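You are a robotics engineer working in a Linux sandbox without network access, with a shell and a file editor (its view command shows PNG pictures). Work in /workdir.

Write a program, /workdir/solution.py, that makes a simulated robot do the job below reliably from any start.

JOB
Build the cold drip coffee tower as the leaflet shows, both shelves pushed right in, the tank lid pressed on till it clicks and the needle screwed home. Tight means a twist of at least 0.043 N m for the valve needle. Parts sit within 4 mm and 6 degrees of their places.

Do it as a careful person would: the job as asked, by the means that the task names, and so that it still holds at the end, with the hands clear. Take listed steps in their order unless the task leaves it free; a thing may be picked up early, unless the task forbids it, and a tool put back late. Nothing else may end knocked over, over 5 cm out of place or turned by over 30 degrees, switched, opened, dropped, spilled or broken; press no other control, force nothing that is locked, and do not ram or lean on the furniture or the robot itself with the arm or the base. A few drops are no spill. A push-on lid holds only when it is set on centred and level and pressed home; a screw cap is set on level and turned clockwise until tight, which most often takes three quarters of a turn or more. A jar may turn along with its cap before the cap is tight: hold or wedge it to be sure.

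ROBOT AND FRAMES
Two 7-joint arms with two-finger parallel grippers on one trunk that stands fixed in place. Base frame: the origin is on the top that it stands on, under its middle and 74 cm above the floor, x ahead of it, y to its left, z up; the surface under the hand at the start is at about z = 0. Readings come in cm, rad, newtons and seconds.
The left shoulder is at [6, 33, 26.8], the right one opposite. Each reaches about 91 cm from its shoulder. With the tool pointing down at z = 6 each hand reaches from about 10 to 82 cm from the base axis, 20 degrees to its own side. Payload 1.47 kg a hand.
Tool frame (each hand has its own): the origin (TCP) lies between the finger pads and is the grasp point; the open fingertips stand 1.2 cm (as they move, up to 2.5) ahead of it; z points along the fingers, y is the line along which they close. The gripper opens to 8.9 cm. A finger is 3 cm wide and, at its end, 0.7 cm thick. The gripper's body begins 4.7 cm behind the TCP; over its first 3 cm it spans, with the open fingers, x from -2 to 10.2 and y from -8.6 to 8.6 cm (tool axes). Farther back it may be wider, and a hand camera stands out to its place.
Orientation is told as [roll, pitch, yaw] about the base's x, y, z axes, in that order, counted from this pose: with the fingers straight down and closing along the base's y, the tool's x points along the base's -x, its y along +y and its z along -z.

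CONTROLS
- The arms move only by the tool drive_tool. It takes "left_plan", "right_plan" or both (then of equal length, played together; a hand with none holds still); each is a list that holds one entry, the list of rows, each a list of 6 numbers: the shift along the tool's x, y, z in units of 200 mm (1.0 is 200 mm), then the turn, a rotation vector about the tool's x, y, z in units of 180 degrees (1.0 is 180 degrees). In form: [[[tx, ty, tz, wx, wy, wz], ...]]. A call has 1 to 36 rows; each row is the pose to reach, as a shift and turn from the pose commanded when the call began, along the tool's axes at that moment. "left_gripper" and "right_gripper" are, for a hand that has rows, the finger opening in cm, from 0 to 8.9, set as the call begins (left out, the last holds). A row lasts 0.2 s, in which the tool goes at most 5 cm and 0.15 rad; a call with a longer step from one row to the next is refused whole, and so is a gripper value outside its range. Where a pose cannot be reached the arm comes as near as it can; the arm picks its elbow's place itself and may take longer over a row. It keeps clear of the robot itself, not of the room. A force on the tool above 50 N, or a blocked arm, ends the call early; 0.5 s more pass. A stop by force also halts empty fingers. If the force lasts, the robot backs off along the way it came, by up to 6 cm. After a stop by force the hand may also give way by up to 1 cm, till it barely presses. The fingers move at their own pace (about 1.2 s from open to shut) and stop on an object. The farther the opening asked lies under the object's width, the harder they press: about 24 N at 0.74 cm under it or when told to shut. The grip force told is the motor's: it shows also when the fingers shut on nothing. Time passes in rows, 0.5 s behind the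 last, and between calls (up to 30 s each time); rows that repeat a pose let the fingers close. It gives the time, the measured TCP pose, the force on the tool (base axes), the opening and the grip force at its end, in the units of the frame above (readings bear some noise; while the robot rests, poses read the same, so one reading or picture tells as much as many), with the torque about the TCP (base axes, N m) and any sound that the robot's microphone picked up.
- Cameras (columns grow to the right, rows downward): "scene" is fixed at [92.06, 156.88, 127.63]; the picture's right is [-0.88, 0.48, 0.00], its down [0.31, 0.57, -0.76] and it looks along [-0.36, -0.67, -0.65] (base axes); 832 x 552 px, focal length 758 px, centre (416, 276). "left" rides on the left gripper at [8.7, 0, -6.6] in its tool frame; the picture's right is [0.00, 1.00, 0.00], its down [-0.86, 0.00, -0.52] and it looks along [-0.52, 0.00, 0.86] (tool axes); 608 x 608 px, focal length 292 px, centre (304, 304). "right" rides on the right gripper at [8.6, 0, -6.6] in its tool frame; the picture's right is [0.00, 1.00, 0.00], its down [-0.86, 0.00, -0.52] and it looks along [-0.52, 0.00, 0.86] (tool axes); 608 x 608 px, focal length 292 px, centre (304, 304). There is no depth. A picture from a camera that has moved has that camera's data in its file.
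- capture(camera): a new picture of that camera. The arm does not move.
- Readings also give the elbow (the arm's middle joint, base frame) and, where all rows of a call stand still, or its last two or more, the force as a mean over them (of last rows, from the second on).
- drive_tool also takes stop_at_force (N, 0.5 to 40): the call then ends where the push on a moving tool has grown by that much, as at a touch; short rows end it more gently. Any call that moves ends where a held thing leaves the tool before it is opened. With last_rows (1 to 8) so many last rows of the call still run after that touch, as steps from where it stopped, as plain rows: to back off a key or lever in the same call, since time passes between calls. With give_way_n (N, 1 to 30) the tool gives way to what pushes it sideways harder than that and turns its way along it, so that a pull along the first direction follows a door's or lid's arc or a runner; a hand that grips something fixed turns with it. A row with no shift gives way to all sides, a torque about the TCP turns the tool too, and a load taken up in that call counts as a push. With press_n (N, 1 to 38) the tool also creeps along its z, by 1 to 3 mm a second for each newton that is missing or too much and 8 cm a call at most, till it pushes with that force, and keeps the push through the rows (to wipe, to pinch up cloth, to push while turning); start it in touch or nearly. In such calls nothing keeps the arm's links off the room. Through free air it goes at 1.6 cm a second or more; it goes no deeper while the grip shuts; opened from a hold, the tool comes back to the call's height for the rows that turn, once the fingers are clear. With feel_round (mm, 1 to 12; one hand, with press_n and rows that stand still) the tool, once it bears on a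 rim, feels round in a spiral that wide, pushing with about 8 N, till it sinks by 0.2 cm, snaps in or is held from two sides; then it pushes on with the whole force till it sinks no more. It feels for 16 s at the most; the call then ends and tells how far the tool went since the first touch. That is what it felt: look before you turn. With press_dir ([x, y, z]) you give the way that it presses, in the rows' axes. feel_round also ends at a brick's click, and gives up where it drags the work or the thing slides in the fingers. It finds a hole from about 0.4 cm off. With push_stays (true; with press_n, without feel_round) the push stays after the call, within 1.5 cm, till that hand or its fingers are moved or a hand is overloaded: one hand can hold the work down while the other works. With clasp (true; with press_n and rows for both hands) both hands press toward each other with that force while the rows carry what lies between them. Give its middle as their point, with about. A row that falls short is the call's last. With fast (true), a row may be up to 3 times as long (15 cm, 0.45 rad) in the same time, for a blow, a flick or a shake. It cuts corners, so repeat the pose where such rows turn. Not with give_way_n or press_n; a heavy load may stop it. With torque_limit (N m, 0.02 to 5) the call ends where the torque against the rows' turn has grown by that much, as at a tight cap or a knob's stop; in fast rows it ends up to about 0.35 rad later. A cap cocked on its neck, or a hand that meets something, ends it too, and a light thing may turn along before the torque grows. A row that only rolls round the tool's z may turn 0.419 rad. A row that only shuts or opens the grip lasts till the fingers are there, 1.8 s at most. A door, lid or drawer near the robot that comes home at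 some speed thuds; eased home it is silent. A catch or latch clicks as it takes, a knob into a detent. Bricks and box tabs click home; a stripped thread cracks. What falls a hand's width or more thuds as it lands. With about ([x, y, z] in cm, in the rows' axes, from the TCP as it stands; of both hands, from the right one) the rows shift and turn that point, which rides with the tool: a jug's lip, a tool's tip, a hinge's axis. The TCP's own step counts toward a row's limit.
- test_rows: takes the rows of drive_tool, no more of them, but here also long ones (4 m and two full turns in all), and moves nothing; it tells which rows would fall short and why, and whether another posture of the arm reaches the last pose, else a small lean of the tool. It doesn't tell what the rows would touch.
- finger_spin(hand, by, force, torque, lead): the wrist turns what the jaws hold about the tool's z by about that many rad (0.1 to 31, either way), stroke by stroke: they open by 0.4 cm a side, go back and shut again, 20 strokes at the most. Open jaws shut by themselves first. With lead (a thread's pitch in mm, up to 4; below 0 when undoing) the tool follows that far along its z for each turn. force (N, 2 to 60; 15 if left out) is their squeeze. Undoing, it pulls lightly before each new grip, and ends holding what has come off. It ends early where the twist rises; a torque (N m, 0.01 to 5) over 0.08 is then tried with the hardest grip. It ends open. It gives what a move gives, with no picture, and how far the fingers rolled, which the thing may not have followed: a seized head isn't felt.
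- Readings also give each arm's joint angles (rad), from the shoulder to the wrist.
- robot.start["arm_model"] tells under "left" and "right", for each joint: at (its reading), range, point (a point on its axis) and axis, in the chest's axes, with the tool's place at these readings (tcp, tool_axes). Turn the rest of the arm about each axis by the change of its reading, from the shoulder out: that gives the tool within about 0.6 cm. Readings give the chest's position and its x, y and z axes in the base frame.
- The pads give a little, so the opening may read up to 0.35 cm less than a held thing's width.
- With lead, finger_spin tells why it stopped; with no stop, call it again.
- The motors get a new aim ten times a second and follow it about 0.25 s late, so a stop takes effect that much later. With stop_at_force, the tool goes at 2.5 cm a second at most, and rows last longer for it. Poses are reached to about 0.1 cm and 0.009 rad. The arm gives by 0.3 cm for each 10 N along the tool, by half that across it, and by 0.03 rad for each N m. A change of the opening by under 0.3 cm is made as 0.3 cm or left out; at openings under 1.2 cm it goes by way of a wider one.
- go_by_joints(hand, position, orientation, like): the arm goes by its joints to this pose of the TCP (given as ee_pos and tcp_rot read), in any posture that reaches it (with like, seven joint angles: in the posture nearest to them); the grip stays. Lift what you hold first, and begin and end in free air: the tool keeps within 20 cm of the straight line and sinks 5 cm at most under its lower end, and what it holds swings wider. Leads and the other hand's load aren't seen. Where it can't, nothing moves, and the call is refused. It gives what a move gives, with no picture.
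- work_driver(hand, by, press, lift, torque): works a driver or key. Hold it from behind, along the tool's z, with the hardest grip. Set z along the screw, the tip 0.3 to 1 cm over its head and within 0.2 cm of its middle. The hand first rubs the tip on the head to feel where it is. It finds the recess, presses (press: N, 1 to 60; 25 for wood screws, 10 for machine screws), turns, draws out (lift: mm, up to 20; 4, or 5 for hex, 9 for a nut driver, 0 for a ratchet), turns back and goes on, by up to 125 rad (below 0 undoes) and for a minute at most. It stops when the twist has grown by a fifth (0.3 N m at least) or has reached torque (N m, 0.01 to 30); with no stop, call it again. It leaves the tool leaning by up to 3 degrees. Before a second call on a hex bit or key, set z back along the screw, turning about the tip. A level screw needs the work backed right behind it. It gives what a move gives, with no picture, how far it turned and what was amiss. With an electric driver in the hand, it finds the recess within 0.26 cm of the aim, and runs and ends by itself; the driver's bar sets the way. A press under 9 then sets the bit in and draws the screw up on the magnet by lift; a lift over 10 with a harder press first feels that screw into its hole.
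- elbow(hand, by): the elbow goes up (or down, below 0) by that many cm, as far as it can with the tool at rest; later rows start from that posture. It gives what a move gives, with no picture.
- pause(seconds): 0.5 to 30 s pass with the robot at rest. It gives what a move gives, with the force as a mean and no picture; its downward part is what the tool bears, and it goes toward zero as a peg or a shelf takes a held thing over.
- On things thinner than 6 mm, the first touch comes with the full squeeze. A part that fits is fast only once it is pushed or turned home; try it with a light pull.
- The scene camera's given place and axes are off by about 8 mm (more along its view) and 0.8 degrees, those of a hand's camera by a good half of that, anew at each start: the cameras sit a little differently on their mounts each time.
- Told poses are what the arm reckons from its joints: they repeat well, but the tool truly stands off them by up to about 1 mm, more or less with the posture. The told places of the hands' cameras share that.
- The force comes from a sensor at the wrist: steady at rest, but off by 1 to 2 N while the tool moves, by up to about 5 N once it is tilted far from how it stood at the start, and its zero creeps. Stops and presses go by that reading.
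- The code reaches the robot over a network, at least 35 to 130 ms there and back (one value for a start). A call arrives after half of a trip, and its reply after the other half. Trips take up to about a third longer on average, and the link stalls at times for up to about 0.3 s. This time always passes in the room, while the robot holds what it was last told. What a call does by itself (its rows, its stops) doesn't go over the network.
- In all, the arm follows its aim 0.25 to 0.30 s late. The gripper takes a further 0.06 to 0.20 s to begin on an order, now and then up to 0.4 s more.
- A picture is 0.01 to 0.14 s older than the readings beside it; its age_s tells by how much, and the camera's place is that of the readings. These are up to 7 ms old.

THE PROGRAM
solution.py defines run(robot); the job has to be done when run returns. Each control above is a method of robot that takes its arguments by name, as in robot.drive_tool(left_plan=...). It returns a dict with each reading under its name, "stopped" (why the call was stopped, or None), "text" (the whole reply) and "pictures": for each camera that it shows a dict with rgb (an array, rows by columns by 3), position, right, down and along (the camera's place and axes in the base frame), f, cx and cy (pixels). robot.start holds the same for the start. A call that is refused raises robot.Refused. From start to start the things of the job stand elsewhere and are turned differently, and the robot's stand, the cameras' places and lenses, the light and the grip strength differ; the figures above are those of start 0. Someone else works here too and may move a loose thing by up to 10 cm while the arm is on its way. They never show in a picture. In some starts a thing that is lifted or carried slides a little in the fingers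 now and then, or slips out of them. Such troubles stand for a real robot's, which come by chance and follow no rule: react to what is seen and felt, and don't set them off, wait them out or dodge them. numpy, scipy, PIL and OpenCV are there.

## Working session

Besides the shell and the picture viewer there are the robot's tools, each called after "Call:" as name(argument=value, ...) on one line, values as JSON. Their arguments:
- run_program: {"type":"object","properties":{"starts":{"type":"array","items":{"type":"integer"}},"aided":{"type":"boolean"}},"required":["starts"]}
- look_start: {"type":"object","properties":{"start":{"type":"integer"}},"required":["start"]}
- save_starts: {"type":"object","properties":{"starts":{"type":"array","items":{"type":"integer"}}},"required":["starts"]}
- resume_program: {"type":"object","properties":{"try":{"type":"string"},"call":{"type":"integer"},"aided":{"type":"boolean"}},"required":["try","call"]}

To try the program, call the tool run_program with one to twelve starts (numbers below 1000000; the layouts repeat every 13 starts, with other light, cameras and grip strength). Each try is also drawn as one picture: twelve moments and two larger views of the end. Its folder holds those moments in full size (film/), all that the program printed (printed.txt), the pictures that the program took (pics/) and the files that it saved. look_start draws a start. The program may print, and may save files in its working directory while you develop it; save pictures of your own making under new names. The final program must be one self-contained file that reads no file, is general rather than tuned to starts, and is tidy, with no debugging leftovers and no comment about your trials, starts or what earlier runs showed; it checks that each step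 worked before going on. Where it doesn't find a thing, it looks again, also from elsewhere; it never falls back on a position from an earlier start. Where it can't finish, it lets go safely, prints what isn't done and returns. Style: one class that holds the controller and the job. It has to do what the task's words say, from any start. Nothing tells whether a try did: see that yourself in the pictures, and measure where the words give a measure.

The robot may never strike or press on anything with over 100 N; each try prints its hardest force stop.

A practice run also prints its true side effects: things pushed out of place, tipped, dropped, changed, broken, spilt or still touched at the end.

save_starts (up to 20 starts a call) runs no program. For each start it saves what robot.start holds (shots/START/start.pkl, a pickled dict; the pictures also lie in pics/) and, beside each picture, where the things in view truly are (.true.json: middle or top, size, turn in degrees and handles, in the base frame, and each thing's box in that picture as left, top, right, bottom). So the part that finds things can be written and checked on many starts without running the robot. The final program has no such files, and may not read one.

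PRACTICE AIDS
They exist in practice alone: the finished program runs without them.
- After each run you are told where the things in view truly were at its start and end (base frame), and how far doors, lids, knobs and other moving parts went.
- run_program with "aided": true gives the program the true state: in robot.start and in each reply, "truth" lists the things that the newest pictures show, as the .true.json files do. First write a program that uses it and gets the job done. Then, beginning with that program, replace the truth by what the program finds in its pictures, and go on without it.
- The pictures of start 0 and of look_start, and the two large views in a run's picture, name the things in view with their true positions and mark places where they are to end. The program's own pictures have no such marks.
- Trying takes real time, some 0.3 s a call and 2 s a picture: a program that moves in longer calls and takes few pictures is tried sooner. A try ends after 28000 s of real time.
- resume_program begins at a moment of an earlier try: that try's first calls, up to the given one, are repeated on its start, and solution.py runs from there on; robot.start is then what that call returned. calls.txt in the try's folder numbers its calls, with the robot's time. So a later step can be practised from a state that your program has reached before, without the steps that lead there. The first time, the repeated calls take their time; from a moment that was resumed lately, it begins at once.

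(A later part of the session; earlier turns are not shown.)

Call:
run_program(starts=[68,69,70,71,72,73,74,75,76,77,78,79], aided=true)

```text
start 68: the program ran to its end; ended at 1145 s after 580 calls; force stops 0; side effects: none; picture: runs/051_start68/film.png
truly, at the start (base frame, cm): slate base middle [24.1, 24.6, 1.3], turned 40.0 degrees; slotted upright middle [19.3, -3.9, 12.8], turned 69.0 degrees; slotted shelf middle [48.3, 13.9, 0.5], turned 8.0 degrees; slotted upright middle [21.3, 1.2, 12.8], turned 69.0 degrees; slotted shelf middle [35.2, -16.5, 0.5], turned 163.0 degrees; coffee carafe middle [30.4, 43.7, 3.6], turned -33.0 degrees; funnel ring middle [46.8, 40.3, 0.9], turned 170.0 degrees; rubber collar middle [40.2, 56.0, 0.9], turned -9.0 degrees; brew glass middle [53.5, 51.8, 3.1], turned -137.0 degrees; coffee basket middle [25.1, 54.2, 2.0], turned -32.0 degrees; shower plate middle [42.5, 23.9, 1.2], turned 1.0 degrees; drip nozzle middle [40.3, 64.4, 1.2], turned -174.0 degrees; water tank middle [27.5, 65.5, 3.6], turned -89.0 degrees; tank lid middle [54.9, 64.6, 0.8], turned -177.0 degrees; valve needle middle [20.4, 41.7, 0.8], turned 144.0 degrees; parts block middle [21.3, 1.2, 2.3], turned 69.0 degrees
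truly, at the end (base frame, cm): slate base middle [38.9, 28.9, 1.3], turned 40.0 degrees; slotted upright middle [35.0, 25.6, 13.2], turned 40.0 degrees; slotted shelf middle [39.9, 27.7, 11.1], turned 40.0 degrees; slotted upright middle [42.9, 32.2, 13.2], turned 40.0 degrees; slotted shelf middle [39.9, 27.7, 22.7], turned 40.0 degrees; coffee carafe middle [38.9, 28.9, 4.4], turned -83.0 degrees; funnel ring middle [39.0, 28.9, 8.2], turned -180.0 degrees; rubber collar middle [38.9, 28.9, 11.7], turned -89.0 degrees; brew glass middle [38.9, 28.9, 14.0], turned -157.0 degrees; coffee basket middle [39.0, 29.0, 16.1], turned -82.0 degrees; shower plate middle [38.9, 28.9, 18.7], turned 40.0 degrees; drip nozzle middle [38.9, 29.0, 23.2], turned 45.0 degrees; water tank middle [38.8, 29.0, 26.8], turned 51.0 degrees; tank lid middle [38.9, 29.0, 30.7], turned -39.0 degrees; valve needle middle [38.9, 29.0, 28.8], turned -137.0 degrees; leaflet middle [3.9, 64.3, 13.3], turned 83.0 degrees
#201 lower shelf: it sticks in the slots
#414 !! go_by_joints the left upper arm leant on something, up to 52 N / stops so far: 1 / stopped (left hand): the arm was blocked (upper arm on something outside); the 
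#414 needle: the arm was stopped on its way: stopped (left hand): the arm was blocked (upper arm on something outside); the commanded pose is now the measured one
#415 !! go_by_joints the left upper arm leant on something, up to 78 N / stops so far: 2 / stopped (left hand): the arm was blocked (upper arm on something outside); the 
#415 needle: the arm was stopped on its way: stopped (left hand): the arm was blocked (upper arm on something outside); the commanded pose is now the measured one
#578 The tower is built.
#579 DONE cpu 156

start 69: the program ran to its end; ended at 988 s after 530 calls; force stops 0; side effects: none; picture: runs/051_start69/film.png
truly, at the start (base frame, cm): slate base middle [36.2, 22.2, 1.3], turned -105.0 degrees; slotted upright middle [20.9, -0.3, 12.8], turned 29.0 degrees; slotted shelf middle [46.8, -0.9, 0.5], turned 128.0 degrees; slotted upright middle [25.7, 2.4, 12.8], turned 29.0 degrees; slotted shelf middle [11.7, -18.4, 0.5], turned -84.0 degrees; coffee carafe middle [65.1, 24.2, 3.6], turned 122.0 degrees; funnel ring middle [60.5, 30.9, 0.9], turned 132.0 degrees; rubber collar middle [60.0, 16.5, 0.9], turned 101.0 degrees; brew glass middle [48.7, 37.0, 3.1], turned -32.0 degrees; coffee basket middle [51.5, 28.0, 2.0], turned 41.0 degrees; shower plate middle [55.1, 6.1, 1.2], turned -46.0 degrees; drip nozzle middle [72.7, 40.1, 1.2], turned -119.0 degrees; water tank middle [57.4, 42.7, 3.6], turned 177.0 degrees; tank lid middle [75.8, 29.8, 0.8], turned 19.0 degrees; valve needle middle [32.8, -11.1, 0.8], turned -137.0 degrees; leaflet middle [38.9, 64.6, 13.3], turned 34.0 degrees
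truly, at the end (base frame, cm): slate base middle [36.2, 22.2, 1.3], turned -105.0 degrees; slotted upright middle [34.8, 17.2, 13.2], turned 75.0 degrees; slotted shelf middle [37.7, 21.8, 11.1], turned 75.0 degrees; slotted upright middle [37.5, 27.2, 13.2], turned 75.0 degrees; slotted shelf middle [37.7, 21.8, 22.7], turned 75.0 degrees; coffee carafe middle [36.2, 22.2, 4.4], turned 107.0 degrees; funnel ring middle [36.3, 22.2, 8.2], turned 87.0 degrees; rubber collar middle [36.2, 22.1, 11.7], turned -2.0 degrees; brew glass middle [36.2, 22.2, 14.0], turned -48.0 degrees; coffee basket middle [36.2, 22.2, 16.1], turned 57.0 degrees; shower plate middle [36.2, 22.1, 18.7], turned -31.0 degrees; drip nozzle middle [36.1, 22.2, 23.2], turned 165.0 degrees; water tank middle [36.1, 22.2, 26.8], turned -91.0 degrees; tank lid middle [36.1, 22.2, 30.6], turned 80.0 degrees; valve needle middle [36.1, 22.2, 28.7], turned 65.0 degrees; leaflet middle [38.9, 64.6, 13.3], turned 34.0 degrees
#258 upper shelf: it needs another grip
#529 The tower is built.
#530 DONE cpu 117

start 70: the program ran to its end; ended at 552 s after 330 calls; force stops 0; side effects: tower upright0 is still touched; picture: runs/051_start70/film.png
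truly, at the start (base frame, cm): slate base middle [37.0, 19.4, 1.3], turned 48.0 degrees; slotted upright middle [8.2, 7.1, 12.8], turned 15.0 degrees; slotted shelf middle [42.5, 0.4, 0.5], turned 120.0 degrees; slotted upright middle [13.5, 8.5, 12.8], turned 15.0 degrees; slotted shelf middle [25.7, -11.2, 0.5], turned -133.0 degrees; coffee carafe middle [51.1, 35.5, 3.6], turned 137.0 degrees; funnel ring middle [48.4, 12.4, 0.9], turned -51.0 degrees; rubber collar middle [22.4, 27.2, 0.9], turned 14.0 degrees; brew glass middle [60.2, 14.7, 3.1], turned 30.0 degrees; coffee basket middle [61.1, 27.8, 2.0], turned -34.0 degrees; shower plate middle [71.8, 24.5, 1.2], turned -67.0 degrees; drip nozzle middle [52.2, 24.6, 1.2], turned -46.0 degrees; water tank middle [55.7, 49.6, 3.6], turned -139.0 degrees; tank lid middle [73.6, 36.6, 0.8], turned 77.0 degrees; valve needle middle [16.6, -5.2, 0.8], turned 116.0 degrees; leaflet middle [43.2, 63.6, 13.3], turned 43.0 degrees
truly, at the end (base frame, cm): slate base middle [37.0, 19.5, 1.3], turned 48.0 degrees; slotted upright middle [38.4, 46.4, 28.2], turned 47.0 degrees; slotted shelf middle [42.5, 0.4, 0.5], turned 120.0 degrees; slotted upright middle [40.4, 23.3, 13.2], turned 48.0 degrees; slotted shelf middle [25.7, -11.2, 0.5], turned -133.0 degrees; coffee carafe middle [37.0, 19.4, 4.4], turned 96.0 degrees; funnel ring middle [37.0, 19.4, 8.2], turned -69.0 degrees; rubber collar middle [22.4, 27.2, 0.9], turned 14.0 degrees; brew glass middle [60.2, 14.7, 3.1], turned 30.0 degrees; coffee basket middle [61.1, 27.8, 2.0], turned -34.0 degrees; shower plate middle [71.8, 24.5, 1.2], turned -67.0 degrees; drip nozzle middle [52.2, 24.6, 1.2], turned -46.0 degrees; water tank middle [55.7, 49.6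, 3.6], turned -139.0 degrees; tank lid middle [73.6, 36.6, 0.8], turned 77.0 degrees; valve needle middle [16.6, -5.2, 0.8], turned 116.0 degrees; leaflet middle [43.2, 63.6, 13.3], turned 43.0 degrees
#147 second upright: it does not go in
#177 second upright: it does not go in
#210 second upright: it does not go in
#239 second upright: it does not go in
#246 second upright: something is in its way
#252 second upright: the block is not where it was
#258 second upright: something is in its way
#288 second upright: it does not go in
#293 second upright: the block is not where it was
#300 second upright: something is in its way
#307 second upright: something is in its way
#313 second upright: the block is not where it was
#320 second upright: something is in its way
#322 Not finished: the second upright is not in its place. Parts not in place: second upright, lower shelf, collar, glass, basket, plate, upper shelf, nozzle, tank, lid, 
#327 clearing away: the block is not where it was
#330 DONE cpu 123

start 71: the program ran to its end; ended at 1278 s after 651 calls; force stops 0; side effects: none; picture: runs/051_start71/film.png
truly, at the start (base frame, cm): slate base middle [22.2, -23.7, 1.3], turned -84.0 degrees; slotted upright middle [28.3, 10.7, 12.8], turned -61.0 degrees; slotted shelf middle [4.4, -18.2, 0.5], turned -86.0 degrees; slotted upright middle [31.0, 5.9, 12.8], turned -61.0 degrees; slotted shelf middle [11.3, 19.2, 0.5], turned -149.0 degrees; coffee carafe middle [4.1, -58.2, 3.6], turned 19.0 degrees; funnel ring middle [38.8, -24.6, 0.9], turned 72.0 degrees; rubber collar middle [18.8, -39.2, 0.9], turned 96.0 degrees; brew glass middle [33.8, -58.9, 3.1], turned 10.0 degrees; coffee basket middle [37.0, -44.0, 2.0], turned 46.0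 degrees; shower plate middle [0.0, -46.4, 1.2], turned -73.0 degrees; drip nozzle middle [16.5, -48.1, 1.2], turned 74.0 degrees; water tank middle [21.5, -63.1, 3.6], turned 31.0 degrees; tank lid middle [18.7, -73.5, 0.8], turned 151.0 degrees; valve needle middle [16.1, 4.0, 0.8], turned -83.0 degrees; parts block middle [31.0, 5.9, 2.3], turned -61.0 degrees
truly, at the end (base frame, cm): slate base middle [27.7, -14.5, 1.3], turned -84.0 degrees; slotted upright middle [28.2, -19.7, 13.2], turned 95.0 degrees; slotted shelf middle [29.3, -14.3, 11.1], turned 95.0 degrees; slotted upright middle [27.2, -9.3, 13.2], turned 96.0 degrees; slotted shelf middle [29.3, -14.3, 22.7], turned 95.0 degrees; coffee carafe middle [27.8, -14.4, 4.4], turned -155.0 degrees; funnel ring middle [27.8, -14.4, 8.2], turned 107.0 degrees; shower plate middle [27.6, -14.2, 18.7], turned 83.0 degrees; drip nozzle middle [27.7, -14.5, 23.2], turned -174.0 degrees; water tank middle [27.6, -14.4, 26.8], turned -41.0 degrees; tank lid middle [27.6, -14.4, 30.6], turned -11.0 degrees; valve needle middle [27.6, -14.4, 28.7], turned 55.0 degrees; leaflet middle [56.4, -40.7, 13.3], turned -95.0 degrees
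#207 collar: something is in its way
#214 collar: something is in its way
#239 collar: something is in its way
#356 upper shelf: it needs another grip
#648 The tower is built.
#649 DONE cpu 260

start 72: the program ran to its end; ended at 1057 s after 520 calls; force stops 0; side effects: none; picture: runs/051_start72/film.png
truly, at the start (base frame, cm): slate base middle [40.4, 22.4, 1.3], turned 47.0 degrees; slotted upright middle [7.8, 8.4, 12.8], turned 48.0 degrees; slotted shelf middle [43.2, 1.7, 0.5], turned -44.0 degrees; slotted upright middle [11.5, 12.5, 12.8], turned 48.0 degrees; slotted shelf middle [20.4, -10.5, 0.5], turned 111.0 degrees; coffee carafe middle [41.6, 40.8, 3.6], turned 85.0 degrees; funnel ring middle [55.9, 4.9, 0.9], turned -69.0 degrees; rubber collar middle [54.3, 29.7, 0.9], turned 6.0 degrees; brew glass middle [53.9, 15.5, 3.1], turned -81.0 degrees; coffee basket middle [63.1, 12.9, 2.0], turned -34.0 degrees; shower plate middle [64.9, 22.2, 1.2], turned -143.0 degrees; drip nozzle middle [49.3, 52.3, 1.2], turned -149.0 degrees; water tank middle [57.0, 49.2, 3.6], turned 45.0 degrees; tank lid middle [58.1, 39.0, 0.8], turned -38.0 degrees; valve needle middle [30.5, 34.5, 0.8], turned -70.0 degrees; leaflet middle [28.6, 59.7, 13.3], turned 42.0 degrees
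truly, at the end (base frame, cm): slate base middle [40.4, 22.4, 1.3], turned 47.0 degrees; slotted upright middle [36.8, 18.6, 13.2], turned 47.0 degrees; slotted shelf middle [41.6, 21.3, 22.7], turned 47.0 degrees; slotted upright middle [43.9, 26.2, 13.2], turned 47.0 degrees; slotted shelf middle [41.6, 21.3, 11.1], turned 47.0 degrees; coffee carafe middle [40.3, 22.4, 4.4], turned 42.0 degrees; funnel ring middle [40.3, 22.4, 8.2], turned -51.0 degrees; rubber collar middle [40.4, 22.4, 11.7], turned -4.0 degrees; brew glass middle [40.4, 22.4, 14.0], turned -34.0 degrees; coffee basket middle [40.4, 22.5, 16.1], turned -47.0 degrees; shower plate middle [40.4, 22.4, 18.7], turned 24.0 degrees; drip nozzle middle [40.4, 22.4, 23.2], turned 86.0 degrees; water tank middle [40.3, 22.4, 26.8], turned 109.0 degrees; tank lid middle [40.3, 22.4, 30.6], turned 54.0 degrees; valve needle middle [40.3, 22.4, 28.7], turned -129.0 degrees; leaflet middle [28.6, 59.7, 13.3], turned 42.0 degrees
#519 The tower is built.
#520 DONE cpu 168

start 73: the program ran to its end; ended at 958 s after 498 calls; force stops 0; side effects: none; picture: runs/051_start73/film.png
truly, at the start (base frame, cm): slate base middle [38.4, 19.3, 1.3], turned 42.0 degrees; slotted upright middle [8.7, 7.5, 12.8], turned 10.0 degrees; slotted shelf middle [44.6, -0.9, 0.5], turned -136.0 degrees; slotted upright middle [14.1, 8.4, 12.8], turned 10.0 degrees; slotted shelf middle [28.1, -10.1, 0.5], turned 118.0 degrees; coffee carafe middle [75.9, 27.0, 3.6], turned 174.0 degrees; funnel ring middle [53.3, 15.1, 0.9], turned 168.0 degrees; rubber collar middle [45.6, 47.3, 0.9], turned 12.0 degrees; brew glass middle [62.7, 17.8, 3.1], turned -140.0 degrees; coffee basket middle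 [63.3, 38.8, 2.0], turned 169.0 degrees; shower plate middle [72.7, 47.2, 1.2], turned 43.0 degrees; drip nozzle middle [63.3, 54.8, 1.2], turned -154.0 degrees; water tank middle [52.8, 36.8, 3.6], turned -149.0 degrees; tank lid middle [82.3, 39.4, 0.8], turned 154.0 degrees; valve needle middle [36.8, 35.4, 0.8], turned -25.0 degrees; leaflet middle [33.9, 58.3, 13.3], turned 44.0 degrees
truly, at the end (base frame, cm): slate base middle [38.4, 19.3, 1.3], turned 42.0 degrees; slotted upright middle [34.5, 15.8, 13.2], turned 42.0 degrees; slotted shelf middle [39.4, 18.1, 22.7], turned 42.0 degrees; slotted upright middle [42.2, 22.8, 13.2], turned 42.0 degrees; slotted shelf middle [39.4, 18.1, 11.1], turned 42.0 degrees; coffee carafe middle [38.4, 19.3, 4.4], turned 156.0 degrees; funnel ring middle [38.3, 19.3, 8.2], turned -150.0 degrees; rubber collar middle [38.3, 19.3, 11.7], turned -126.0 degrees; brew glass middle [38.3, 19.4, 14.0], turned -127.0 degrees; coffee basket middle [38.4, 19.3, 16.1], turned 150.0 degrees; shower plate middle [38.3, 19.3, 18.7], turned 25.0 degrees; drip nozzle middle [38.4, 19.4, 23.2], turned 68.0 degrees; water tank middle [38.3, 19.4, 26.8], turned -68.0 degrees; tank lid middle [38.3, 19.4, 30.7], turned 114.0 degrees; valve needle middle [38.3, 19.4, 28.8], turned -24.0 degrees; leaflet middle [33.9, 58.3, 13.3], turned 44.0 degrees
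#497 The tower is built.
#498 DONE cpu 124

start 74: the program ran to its end; ended at 814 s after 420 calls; force stops 0; side effects: none; picture: runs/051_start74/film.png
truly, at the start (base frame, cm): slate base middle [35.4, 31.7, 1.3], turned 86.0 degrees; slotted upright middle [29.9, 0.1, 12.8], turned 68.0 degrees; slotted shelf middle [51.7, 27.2, 0.5], turned -102.0 degrees; slotted upright middle [31.9, 5.2, 12.8], turned 68.0 degrees; slotted shelf middle [47.6, -2.1, 0.5], turned 94.0 degrees; coffee carafe middle [28.1, 63.1, 3.6], turned -144.0 degrees; funnel ring middle [18.0, 34.9, 0.9], turned 54.0 degrees; rubber collar middle [40.9, 51.3, 0.9], turned 116.0 degrees; brew glass middle [32.5, 51.4, 3.1], turned 6.0 degrees; coffee basket middle [16.7, 23.9, 2.0], turned 84.0 degrees; shower plate middle [51.3, 62.4, 1.2], turned 172.0 degrees; drip nozzle middle [50.2, 50.8, 1.2], turned -138.0 degrees; water tank middle [26.4, 75.0, 3.6], turned 30.0 degrees; tank lid middle [52.7, 74.3, 0.8], turned -134.0 degrees; valve needle middle [11.1, 11.0, 0.8], turned -65.0 degrees; parts block middle [31.9, 5.2, 2.3], turned 68.0 degrees
truly, at the end (base frame, cm): slate base middle [35.4, 31.7, 1.3], turned 86.0 degrees; slotted upright middle [35.1, 26.6, 13.2], turned 85.0 degrees; slotted shelf middle [37.1, 31.6, 11.1], turned 85.0 degrees; slotted upright middle [35.8, 37.0, 13.2], turned 86.0 degrees; slotted shelf middle [37.3, 31.4, 22.7], turned 82.0 degrees; coffee carafe middle [35.4, 31.8, 4.4], turned 151.0 degrees; funnel ring middle [35.5, 31.9, 8.2], turned 141.0 degrees; rubber collar middle [35.5, 31.8, 11.7], turned -159.0 degrees; brew glass middle [35.5, 31.9, 14.0], turned -59.0 degrees; coffee basket middle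 [35.6, 31.8, 16.1], turned 166.0 degrees; shower plate middle [35.6, 31.7, 18.7], turned -76.0 degrees; drip nozzle middle [35.8, 31.7, 23.2], turned 55.0 degrees; water tank middle [35.9, 31.6, 26.8], turned -167.0 degrees; tank lid middle [35.9, 31.6, 30.6], turned 119.0 degrees; valve needle middle [35.9, 31.6, 29.2], turned 82.0 degrees; leaflet middle [4.8, 66.0, 13.3], turned 93.0 degrees
#405 needle: the needle is not where it was
#412 needle: the needle is not where it was
#419 needle: the needle is not where it was
#419 Not finished: the work on the needle failed. Parts not in place: none.
#420 DONE cpu 190

start 75: the program ran to its end; ended at 972 s after 515 calls; force stops 0; side effects: none; picture: runs/051_start75/film.png
truly, at the start (base frame, cm): slate base middle [30.2, 25.6, 1.3], turned 163.0 degrees; slotted upright middle [20.9, -2.8, 12.8], turned 71.0 degrees; slotted shelf middle [54.2, 7.5, 0.5], turned 108.0 degrees; slotted upright middle [22.7, 2.4, 12.8], turned 71.0 degrees; slotted shelf middle [39.8, -11.2, 0.5], turned -159.0 degrees; coffee carafe middle [36.0, 41.5, 3.6], turned 146.0 degrees; funnel ring middle [40.8, 6.1, 0.9], turned 56.0 degrees; rubber collar middle [56.2, 24.7, 0.9], turned -144.0 degrees; brew glass middle [25.3, 56.2, 3.1], turned 130.0 degrees; coffee basket middle [49.8, 39.8, 2.0], turned -130.0 degrees; shower plate middle [27.0, 66.9, 1.2], turned 50.0 degrees; drip nozzle middle [41.1, 52.1, 1.2], turned 157.0 degrees; water tank middle [36.3, 64.3, 3.6], turned 109.0 degrees; tank lid middle [53.2, 55.4, 0.8], turned 116.0 degrees; valve needle middle [44.1, 24.5, 0.8], turned -35.0 degrees; parts block middle [22.7, 2.4, 2.3], turned 71.0 degrees
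truly, at the end (base frame, cm): slate base middle [31.6, 21.2, 1.3], turned 164.0 degrees; slotted upright middle [26.6, 22.7, 13.2], turned -16.0 degrees; slotted shelf middle [31.1, 19.7, 11.1], turned -16.0 degrees; slotted upright middle [36.6, 19.8, 13.2], turned -16.0 degrees; slotted shelf middle [31.1, 19.7, 22.7], turned -17.0 degrees; coffee carafe middle [31.6, 21.2, 4.4], turned 100.0 degrees; funnel ring middle [31.5, 21.2, 8.2], turned 41.0 degrees; rubber collar middle [31.5, 21.3, 11.7], turned 83.0 degrees; brew glass middle [31.5, 21.3, 14.0], turned -5.0 degrees; coffee basket middle [31.5, 21.3, 16.1], turned 154.0 degrees; shower plate middle [31.5, 21.3, 18.7], turned -86.0 degrees; drip nozzle middle [31.6, 21.2, 23.2], turned -4.0 degrees; water tank middle [31.6, 21.2, 26.8], turned -104.0 degrees; tank lid middle [31.6, 21.3, 30.7], turned -159.0 degrees; valve needle middle [31.6, 21.2, 28.8], turned -174.0 degrees; leaflet middle [2.0, 62.1, 13.3], turned 87.0 degrees
#514 The tower is built.
#515 DONE cpu 125

start 76: the program ran to its end; ended at 1049 s after 545 calls; force stops 0; side effects: none; picture: runs/051_start76/film.png
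truly, at the start (base frame, cm): slate base middle [42.7, 25.9, 1.3], turned 28.0 degrees; slotted upright middle [21.1, 6.5, 12.8], turned 53.0 degrees; slotted shelf middle [46.0, 5.6, 0.5], turned 55.0 degrees; slotted upright middle [24.5, 10.9, 12.8], turned 53.0 degrees; slotted shelf middle [32.1, -6.4, 0.5], turned -58.0 degrees; coffee carafe middle [43.5, 54.7, 3.6], turned -103.0 degrees; funnel ring middle [55.9, 17.2, 0.9], turned 85.0 degrees; rubber collar middle [64.1, 29.1, 0.9], turned -46.0 degrees; brew glass middle [34.0, 40.6, 3.1], turned -136.0 degrees; coffee basket middle [47.4, 45.0, 2.0], turned 146.0 degrees; shower plate middle [55.4, 36.5, 1.2], turned 31.0 degrees; drip nozzle middle [58.5, 47.4, 1.2], turned -81.0 degrees; water tank middle [69.7, 57.6, 3.6], turned -50.0 degrees; tank lid middle [75.6, 52.5, 0.8], turned 133.0 degrees; valve needle middle [28.0, 35.4, 0.8], turned 77.0 degrees; parts block middle [24.5, 10.9, 2.3], turned 53.0 degrees
truly, at the end (base frame, cm): slate base middle [42.7, 25.9, 1.3], turned 28.0 degrees; slotted upright middle [38.2, 23.5, 13.2], turned 28.0 degrees; slotted shelf middle [43.5, 24.6, 22.7], turned 28.0 degrees; slotted upright middle [47.3, 28.4, 13.2], turned 28.0 degrees; slotted shelf middle [43.5, 24.5, 11.1], turned 28.0 degrees; coffee carafe middle [42.7, 25.9, 4.4], turned -135.0 degrees; funnel ring middle [42.8, 25.9, 8.2], turned 84.0 degrees; rubber collar middle [42.6, 25.9, 11.7], turned -137.0 degrees; brew glass middle [42.6, 26.0, 14.0], turned -168.0 degrees; coffee basket middle [42.6, 25.9, 16.1], turned 114.0 degrees; shower plate middle [42.6, 26.0, 18.7], turned -1.0 degrees; drip nozzle middle [42.7, 26.0, 23.2], turned 156.0 degrees; water tank middle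 [42.7, 26.0, 26.8], turned 31.0 degrees; tank lid middle [42.7, 26.0, 30.6], turned 153.0 degrees; valve needle middle [42.7, 26.0, 28.7], turned -8.0 degrees; leaflet middle [24.4, 65.1, 13.3], turned 55.0 degrees
#541 The tower is built.
#542 DONE cpu 156

start 77: the program ran to its end; ended at 930 s after 507 calls; force stops 0; side effects: none; picture: runs/051_start77/film.png
truly, at the start (base frame, cm): slate base middle [38.3, 18.9, 1.3], turned -142.0 degrees; slotted upright middle [8.8, 9.6, 12.8], turned 13.0 degrees; slotted shelf middle [38.5, -4.4, 0.5], turned -40.0 degrees; slotted upright middle [14.1, 10.8, 12.8], turned 13.0 degrees; slotted shelf middle [18.7, -11.0, 0.5], turned 44.0 degrees; coffee carafe middle [52.2, 14.4, 3.6], turned 121.0 degrees; funnel ring middle [50.2, 3.4, 0.9], turned 147.0 degrees; rubber collar middle [66.3, 11.2, 0.9], turned -42.0 degrees; brew glass middle [51.0, 30.7, 3.1], turned 149.0 degrees; coffee basket middle [61.6, 20.8, 2.0], turned 138.0 degrees; shower plate middle [54.7, 43.7, 1.2], turned 173.0 degrees; drip nozzle middle [78.9, 34.0, 1.2], turned 44.0 degrees; water tank middle [62.4, 47.8, 3.6], turned 39.0 degrees; tank lid middle [71.6, 42.0, 0.8], turned -139.0 degrees; valve needle middle [25.0, 2.1, 0.8], turned -66.0 degrees; leaflet middle [29.4, 56.6, 13.3], turned 58.0 degrees
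truly, at the end (base frame, cm): slate base middle [38.3, 18.9, 1.3], turned -142.0 degrees; slotted upright middle [34.2, 15.7, 13.2], turned 38.0 degrees; slotted shelf middle [39.3, 17.7, 11.1], turned 38.0 degrees; slotted upright middle [42.4, 22.1, 13.2], turned 38.0 degrees; slotted shelf middle [39.3, 17.7, 22.7], turned 38.0 degrees; coffee carafe middle [38.2, 19.0, 4.4], turned 99.0 degrees; funnel ring middle [38.2, 18.9, 8.2], turned -171.0 degrees; rubber collar middle [38.3, 18.9, 11.7], turned -91.0 degrees; brew glass middle [38.4, 18.9, 14.0], turned 97.0 degrees; coffee basket middle [38.5, 18.9, 16.1], turned 116.0 degrees; shower plate middle [38.4, 18.9, 18.7], turned 151.0 degrees; drip nozzle middle [38.3, 18.9, 23.2], turned -80.0 degrees; water tank middle [38.2, 19.0, 26.8], turned -150.0 degrees; tank lid middle [38.2, 19.0, 30.7], turned 30.0 degrees; valve needle middle [38.2, 19.0, 28.8], turned 62.0 degrees; leaflet middle [29.4, 56.6, 13.3], turned 58.0 degrees
#506 The tower is built.
#507 DONE cpu 107

start 78: the program ran to its end; ended at 1062 s after 554 calls; force stops 0; side effects: none; picture: runs/051_start78/film.png
truly, at the start (base frame, cm): slate base middle [20.0, 25.8, 1.3], turned -92.0 degrees; slotted upright middle [28.9, 1.5, 12.8], turned 91.0 degrees; slotted shelf middle [48.6, 20.1, 0.5], turned -153.0 degrees; slotted upright middle [28.8, 7.0, 12.8], turned 91.0 degrees; slotted shelf middle [40.4, -15.5, 0.5], turned 134.0 degrees; coffee carafe middle [35.1, 24.4, 3.6], turned 93.0 degrees; funnel ring middle [33.9, 42.3, 0.9], turned -41.0 degrees; rubber collar middle [56.6, 40.7, 0.9], turned 6.0 degrees; brew glass middle [26.7, 70.5, 3.1], turned -81.0 degrees; coffee basket middle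 [30.4, 55.8, 2.0], turned 59.0 degrees; shower plate middle [43.4, 39.7, 1.2], turned -79.0 degrees; drip nozzle middle [46.0, 47.5, 1.2], turned 154.0 degrees; water tank middle [46.4, 72.7, 3.6], turned 1.0 degrees; tank lid middle [49.7, 60.0, 0.8], turned -100.0 degrees; valve needle middle [11.7, 11.0, 0.8], turned -144.0 degrees; parts block middle [28.8, 7.0, 2.3], turned 91.0 degrees
truly, at the end (base frame, cm): slate base middle [34.7, 26.6, 1.3], turned -89.0 degrees; slotted upright middle [34.7, 21.4, 13.2], turned 91.0 degrees; slotted shelf middle [36.2, 26.7, 11.1], turned 91.0 degrees; slotted upright middle [34.6, 31.8, 13.2], turned 90.0 degrees; slotted shelf middle [36.2, 26.7, 22.7], turned 90.0 degrees; coffee carafe middle [34.7, 26.7, 4.4], turned 95.0 degrees; funnel ring middle [34.6, 26.7, 8.2], turned -70.0 degrees; rubber collar middle [34.6, 26.6, 11.7], turned -65.0 degrees; brew glass middle [34.6, 26.6, 14.0], turned -169.0 degrees; coffee basket middle [34.7, 26.6, 16.1], turned 0.0 degrees; shower plate middle [34.6, 26.7, 18.7], turned -48.0 degrees; drip nozzle middle [34.6, 26.6, 23.2], turned -143.0 degrees; water tank middle [34.5, 26.6, 26.8], turned 24.0 degrees; tank lid middle [34.5, 26.6, 30.7], turned -21.0 degrees; valve needle middle [34.5, 26.6, 28.8], turned 63.0 degrees; leaflet middle [3.4, 63.4, 13.3], turned 97.0 degrees
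#553 The tower is built.
#554 DONE cpu 130

start 79: the program ran to its end; ended at 1164 s after 638 calls; force stops 0; side effects: none; picture: runs/051_start79/film.png
truly, at the start (base frame, cm): slate base middle [24.9, 31.5, 1.3], turned 25.0 degrees; slotted upright middle [21.5, -4.2, 12.8], turned 94.0 degrees; slotted shelf middle [37.5, 10.2, 0.5], turned 79.0 degrees; slotted upright middle [21.1, 1.3, 12.8], turned 94.0 degrees; slotted shelf middle [39.8, -12.3, 0.5], turned 145.0 degrees; coffee carafe middle [42.0, 47.2, 3.6], turned -91.0 degrees; funnel ring middle [54.2, 8.1, 0.9], turned -158.0 degrees; rubber collar middle [53.0, 56.1, 0.9], turned 90.0 degrees; brew glass middle [25.2, 47.5, 3.1], turned 45.0 degrees; coffee basket middle [50.2, 23.9, 2.0], turned -178.0 degrees; shower plate middle [50.5, 65.0, 1.2], turned -103.0 degrees; drip nozzle middle [47.2, 39.7, 1.2], turned -88.0 degrees; water tank middle [27.9, 69.9, 3.6], turned 172.0 degrees; tank lid middle [39.4, 64.2, 0.8], turned -151.0 degrees; valve needle middle [23.9, 17.3, 0.8], turned 4.0 degrees; parts block middle [21.1, 1.3, 2.3], turned 94.0 degrees
truly, at the end (base frame, cm): slate base middle [35.6, 30.5, 1.3], turned 27.0 degrees; slotted upright middle [31.0, 28.2, 13.2], turned 27.0 degrees; slotted shelf middle [36.3, 29.2, 11.1], turned 27.0 degrees; slotted upright middle [40.2, 32.9, 13.2], turned 27.0 degrees; slotted shelf middle [36.3, 29.1, 22.7], turned 27.0 degrees; coffee carafe middle [35.7, 30.6, 4.4], turned -122.0 degrees; funnel ring middle [35.7, 30.5, 8.2], turned -131.0 degrees; rubber collar middle [35.6, 30.5, 11.7], turned 1.0 degrees; brew glass middle [35.5, 30.6, 14.0], turned -49.0 degrees; coffee basket middle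 [35.5, 30.5, 16.1], turned 29.0 degrees; shower plate middle [35.5, 30.6, 18.7], turned -166.0 degrees; drip nozzle middle [35.5, 30.6, 23.2], turned 120.0 degrees; water tank middle [35.6, 30.5, 26.8], turned -144.0 degrees; tank lid middle [35.6, 30.5, 30.6], turned -109.0 degrees; valve needle middle [35.6, 30.5, 28.7], turned 108.0 degrees; leaflet middle [9.1, 66.0, 13.3], turned 90.0 degrees
#435 needle: it does not go in
#470 needle: it does not go in
#635 The tower is built.
#636 DONE cpu 153
```

```bash
cd /workdir/runs; cat /tmp/all.txt; echo; grep -n -A12 -B12 "#414" 051_start68/log.txt | cut -c1-260 | head -70; ls 051_start68 | head -30; sed -n 405,425p 051_start68/calls.txt | cut -c1-300
```

```text
222-#390    TRUE lid [43.5, 32.8] z[33.4, 35.0] y133.0 t0
223-#390 hold lid 0.80 [-0.01 -0.01 -0.  ] [ 0.02 -0.01  0.  ]
224-#390 hold lid 0.80 [-0.01 -0.01  0.01] [ 0.02 -0.3   0.  ]
225-#390    belief [43.45 32.83 33.40 y-50.0 t0.1]
226-#390 refit tank 0.91 [-0.06  0.04  0.  ] [38.82 28.99 23.31 y-49.7 t0.0]
227-#397 lowered (0, 0) 0.19 [ 0.1 -1.2  0.4]
228-#401 refit lid 0.87 [-0.01  0.04  0.18] [38.81 29.02 29.89 y-49.8 t0.0]
229-#401    TRUE lid [38.8, 29.0] z[29.9, 31.5] y134.0 t0
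230-#401 SAVED needle 713.10
231-#406 refit needle 0.57 [0.05 0.08 0.  ] [22.15 45.62 0.21 y64.4 t81.9]
232-#409 refit needle 0.83 [ 0.03 -0.24  0.  ] [22.18 45.38 0.21 y63.5 t81.9]
233-#411 grip needle 2.36 27.9 [0.1  0.22 0.03]
234:#414 GO off by 25.61 from [ 0.68 -0.64 -0.89  2.77  2.66 -0.94 -1.79] plan [ 0.85 -0.44 -0.32  2.66  1.91 -1.34  0.91] got [ 0.59 -1.12 -0.9   2.74  2.38 -1.04 -1.15] stopped (left hand): the arm was blocked (upper arm on something outside); the commanded 
235:#414 !! go_by_joints the left upper arm leant on something, up to 52 N / stops so far: 1 / stopped (left hand): the arm was blocked (upper arm on something outside); the commanded pose is now the measured one
236:#414 needle: the arm was stopped on its way: stopped (left hand): the arm was blocked (upper arm on something outside); the commanded pose is now the measured one
237-#415 GO off by 18.01 from [ 0.59 -1.12 -0.9   2.74  2.38 -1.04 -1.15] plan [ 0.76 -0.69 -0.4   2.69  2.01 -1.3   0.62] got [ 0.59 -1.12 -0.87  2.74  2.32 -1.01 -0.97] stopped (left hand): the arm was blocked (upper arm on something outside); the commanded 
238-#415 !! go_by_joints the left upper arm leant on something, up to 78 N / stops so far: 2 / stopped (left hand): the arm was blocked (upper arm on something outside); the commanded pose is now the measured one
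239-#415 needle: the arm was stopped on its way: stopped (left hand): the arm was blocked (upper arm on something outside); the commanded pose is now the measured one
240-#416 CALL go_by_joints it found no way there; nothing moved
241-#416    from [ 0.6  -0.38 -1.    1.83  2.91 -1.32 -1.41] to [-0.83  0.79  0.82  1.45  2.65 -1.09 -1.01]
242-#429 refit needle 0.81 [0.03 0.24 0.  ] [49.19 53.22 0.21 y121.5 t81.9]
243-#432 refit needle 0.88 [-0.09 -0.1  -0.  ] [49.10 53.13 0.21 y122.0 t81.9]
244-#433 grip needle 2.4 28.2 [ 0.05  0.1  -0.03]
245-#438    TRUE needle [38.9, 29.0] z[34.5, 43.0] y35.0 t0
246-#438 hold needle 0.93 [ 0.01 -0.02  0.  ] [ 0.17 -0.   -0.1 ]
247-#438 hold needle 0.87 [-0.06 -0.01  0.06] [ 0.17  0.39 -0.11]
248-#438    belief [38.90 29.01 34.53 y10.7 t0.1]
calls.txt
film
film.png
log.txt
pics
printed.txt
scene.pkl
solution.py
st_basket.pkl
st_carafe.pkl
st_collar.pkl
st_firstupright.pkl
st_glass.pkl
st_lid.pkl
st_lowershelf.pkl
st_needle.pkl
st_nozzle.pkl
st_plate.pkl
st_ring.pkl
st_screw.pkl
st_secondupright.pkl
st_tank.pkl
st_uppershelf.pkl
v005.pkl
v008.pkl
v012.pkl
v017.pkl
v019.pkl
v023.pkl
v025.pkl
405 722.7 s go_by_joints
406 722.9 s capture
407 724.3 s drive_tool
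408 726.9 s drive_tool
409 727.1 s capture
410 728.7 s drive_tool
411 730.7 s drive_tool
412 732.8 s drive_tool
413 734.4 s drive_tool
414 740.7 s go_by_joints
415 764.4 s go_by_joints
416 771.0 s go_by_joints
417 773.2 s go_by_joints
418 775.1 s go_by_joints
419 776.2 s drive_tool
420 780.5 s drive_tool
421 781.7 s drive_tool
422 784.2 s drive_tool
423 785.6 s drive_tool
424 796.7 s go_by_joints
425 798.7 s go_by_joints
```

```bash
cd /workdir/runs; awk -F'[# ]' '$2>=100 && $2<=260' 051_start70/log.txt | cut -c1-220 | head -90
```

```text
#104 lowered (0, 0) 0.06 [ 0.  -0.2  0.7]
#107 refit first upright 0.90 [-0.02  0.02  0.18] [40.39 23.34 1.08 y47.5 t0.0]
#107    TRUE upright [8.2, 7.1] z[0.6, 25.1] y15.0 t0 | upright [40.4, 23.3] z[0.9, 25.4] y48.0 t0
#107 SAVED second upright 202.10
#112 refit second upright 0.80 [0.04 0.21 0.  ] [8.13 7.24 0.60 y15.5 t0.0]
#115 grip second upright 1.2 28.1 [ 0.03 -0.02 -0.  ]
#121    TRUE upright [33.5, 15.6] z[4.2, 28.9] y48.0 t2 | upright [40.4, 23.3] z[0.9, 25.4] y48.0 t0
#121 hold second upright 0.74 [ 0.02  0.01 -0.  ] [ 0.3  -0.64 -0.06]
#121 hold second upright 0.80 [0.28 0.01 0.  ] [ 0.3  -1.34 -0.09]
#121    belief [33.40 15.73 5.58 y48.1 t0.5]
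#121 refit base 0.93 [ 0.01 -0.01  0.  ] [36.94 19.43 0.00 y48.1 t0.0]
#128 lowered (0, 0) 1.34 [0.  0.1 0.7]
#131 lowered (1, 0) 1.34 [-0.1  0.   0.8]
#134 lowered (-1, 0) 1.33 [ 0.1 -0.2  0.8]
#137 lowered (0, 1) 1.33 [-0.4  0.   0.8]
#140 lowered (0, -1) 1.34 [ 0.  -0.1  1. ]
#143 lowered (2, 0) 1.37 [-0.2 -0.1  0.8]
#146 lowered (-2, 0) 1.31 [0.  0.3 1.1]
#147 second upright: it does not go in
#151    TRUE upright [33.7, 15.4] z[4.3, 28.8] y48.0 t0 | upright [40.4, 23.3] z[0.9, 25.4] y48.0 t0
#151 hold second upright 0.79 [ 0.13  0.01 -0.  ] [-0.01  1.02 -0.19]
#151 hold second upright 0.80 [ 0.18  0.01 -0.  ] [-0.01  0.85 -0.16]
#151    belief [33.84 15.17 5.58 y48.3 t1.0]
#151 refit base 0.95 [ 0.01 -0.02  0.  ] [36.96 19.41 0.00 y48.1 t0.0]
#158 lowered (0, 0) 1.31 [-0.1 -0.2  0.7]
#161 lowered (1, 0) 1.31 [0.  0.1 0.6]
#164 lowered (-1, 0) 1.30 [-0.3  0.   0.6]
#167 lowered (0, 1) 1.31 [-0.4  0.   0.7]
#170 lowered (0, -1) 1.31 [0.  0.1 0.7]
#173 lowered (2, 0) 1.35 [-0.4  0.1  0.6]
#176 lowered (-2, 0) 1.29 [-0.3  0.1  0.6]
#177 second upright: it does not go in
#184    TRUE upright [8.1, 6.9] z[6.1, 30.7] y15.0 t0 | upright [40.4, 23.3] z[0.9, 25.4] y48.0 t0
#184 hold second upright 0.85 [-0.02  0.01  0.  ] [-0.28  1.1  -0.27]
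#184 hold second upright 0.85 [-0.02  0.01  0.  ] [-0.28  1.1  -0.24]
#184    belief [8.07 6.67 7.44 y15.8 t1.1]
#184 refit block 0.90 [0.08 0.07 0.  ] [13.47 8.56 0.00 y15.4 t0.0]
#191 lowered (0, 0) 1.28 [0.1 0.  0.5]
#194 lowered (1, 0) 1.43 [-0.2  0.3  0.4]
#197 lowered (-1, 0) 1.44 [0.2 0.  0.8]
#200 lowered (0, 1) 1.45 [0.  0.3 0.5]
#203 lowered (0, -1) 1.45 [0.3 0.  0.8]
#206 lowered (2, 0) 1.45 [0.2 0.4 0.7]
#209 lowered (-2, 0) 1.44 [0.2 0.3 0.7]
#210 second upright: it does not go in
#213    TRUE upright [33.6, 15.4] z[4.1, 28.8] y47.0 t2 | upright [40.4, 23.3] z[0.9, 25.4] y48.0 t0
#213 hold second upright 0.78 [ 0.17  0.   -0.  ] [-0.37 -0.2  -0.21]
#213 hold second upright 0.82 [ 0.28 -0.   -0.  ] [-0.38 -0.54 -0.23]
#213    belief [33.39 15.33 5.59 y48.2 t0.5]
#213 refit base 0.96 [-0.04  0.03  0.  ] [36.92 19.44 0.00 y48.0 t0.0]
#220 lowered (0, 0) 1.41 [-0.4 -0.2  1. ]
#223 lowered (1, 0) 1.43 [-0.4 -0.5  0.7]
#226 lowered (-1, 0) 1.37 [-0.4 -0.1  0.9]
#229 lowered (0, 1) 1.42 [-0.5 -0.3  1. ]
#232 lowered (0, -1) 1.42 [-0.3  0.1  1.1]
#235 lowered (2, 0) 1.48 [-0.7 -0.1  1. ]
#238 lowered (-2, 0) 1.39 [-0.4 -0.4  1.3]
#239 second upright: it does not go in
#243    TRUE upright [33.6, 15.4] z[4.2, 28.8] y47.0 t0 | upright [40.4, 23.3] z[0.9, 25.4] y48.0 t0
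#243 hold second upright 0.81 [ 0.02 -0.01 -0.  ] [-0.13  1.2   0.07]
#243 hold second upright 0.81 [ 0.12 -0.01 -0.  ] [-0.14  0.93  0.08]
#243    belief [33.71 15.12 5.60 y48.3 t1.3]
#243 refit base 0.91 [ 0.01 -0.02  0.  ] [36.93 19.42 0.00 y48.0 t0.0]
#246 second upright: something is in its way
#252    TRUE upright [8.2, 7.2] z[6.0, 30.7] y15.0 t2 | upright [40.4, 23.3] z[0.9, 25.4] y48.0 t0
#252 hold second upright 0.81 [-0.01 -0.01 -0.  ] [ 0.21 -0.24  0.03]
#252 hold second upright 0.76 [ 0.09 -0.    0.  ] [0.22 0.33 0.08]
#252    belief [8.19 7.33 7.46 y15.3 t0.4]
#252 refit block 0.28 [ 0.01 -0.01  0.  ] [13.47 8.55 0.00 y15.4 t0.0]
#252 second upright: the block is not where it was
#255    TRUE upright [33.5, 15.7] z[4.1, 28.8] y47.0 t2 | upright [40.4, 23.3] z[0.9, 25.4] y48.0 t0
#255 hold second upright 0.83 [ 0.05  0.02 -0.  ] [-0.04 -0.08 -0.22]
#255 hold second upright 0.82 [ 0.09  0.02 -0.  ] [-0.04 -0.17 -0.22]
#255    belief [33.44 15.64 5.58 y48.3 t0.2]
#255 refit base 0.92 [ 0.04 -0.01  0.  ] [36.97 19.41 0.00 y48.0 t0.0]
#258 second upright: something is in its way
```

```bash
cd /workdir/dev; python3 ov.py 051_start70 121:second_upright 151:second_upright 97:first_upright 2>&1 | tail -3; ls ../runs/051_start70/v*; cat /tmp/all.txt
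```

```text
../runs/051_start70/v005.pkl
../runs/051_start70/v007.pkl
../runs/051_start70/v010.pkl
../runs/051_start70/v012.pkl
../runs/051_start70/v014.pkl
../runs/051_start70/v016.pkl
../runs/051_start70/v018.pkl
../runs/051_start70/v021.pkl
../runs/051_start70/v024.pkl
../runs/051_start70/v026.pkl
../runs/051_start70/v028.pkl
../runs/051_start70/v030.pkl
../runs/051_start70/v032.pkl
../runs/051_start70/v035.pkl
../runs/051_start70/v038.pkl
../runs/051_start70/v043.pkl
../runs/051_start70/v060.pkl
../runs/051_start70/v063.pkl
../runs/051_start70/v066.pkl
../runs/051_start70/v071.pkl
../runs/051_start70/v082.pkl
../runs/051_start70/v087.pkl
../runs/051_start70/v097.pkl
../runs/051_start70/v107.pkl
../runs/051_start70/v112.pkl
../runs/051_start70/v121.pkl
../runs/051_start70/v151.pkl
../runs/051_start70/v184.pkl
../runs/051_start70/v213.pkl
../runs/051_start70/v243.pkl
../runs/051_start70/v252.pkl
../runs/051_start70/v255.pkl
../runs/051_start70/v262.pkl
../runs/051_start70/v293.pkl
../runs/051_start70/v297.pkl
../runs/051_start70/v304.pkl
../runs/051_start70/v313.pkl
../runs/051_start70/v317.pkl
../runs/051_start70/v327.pkl
```

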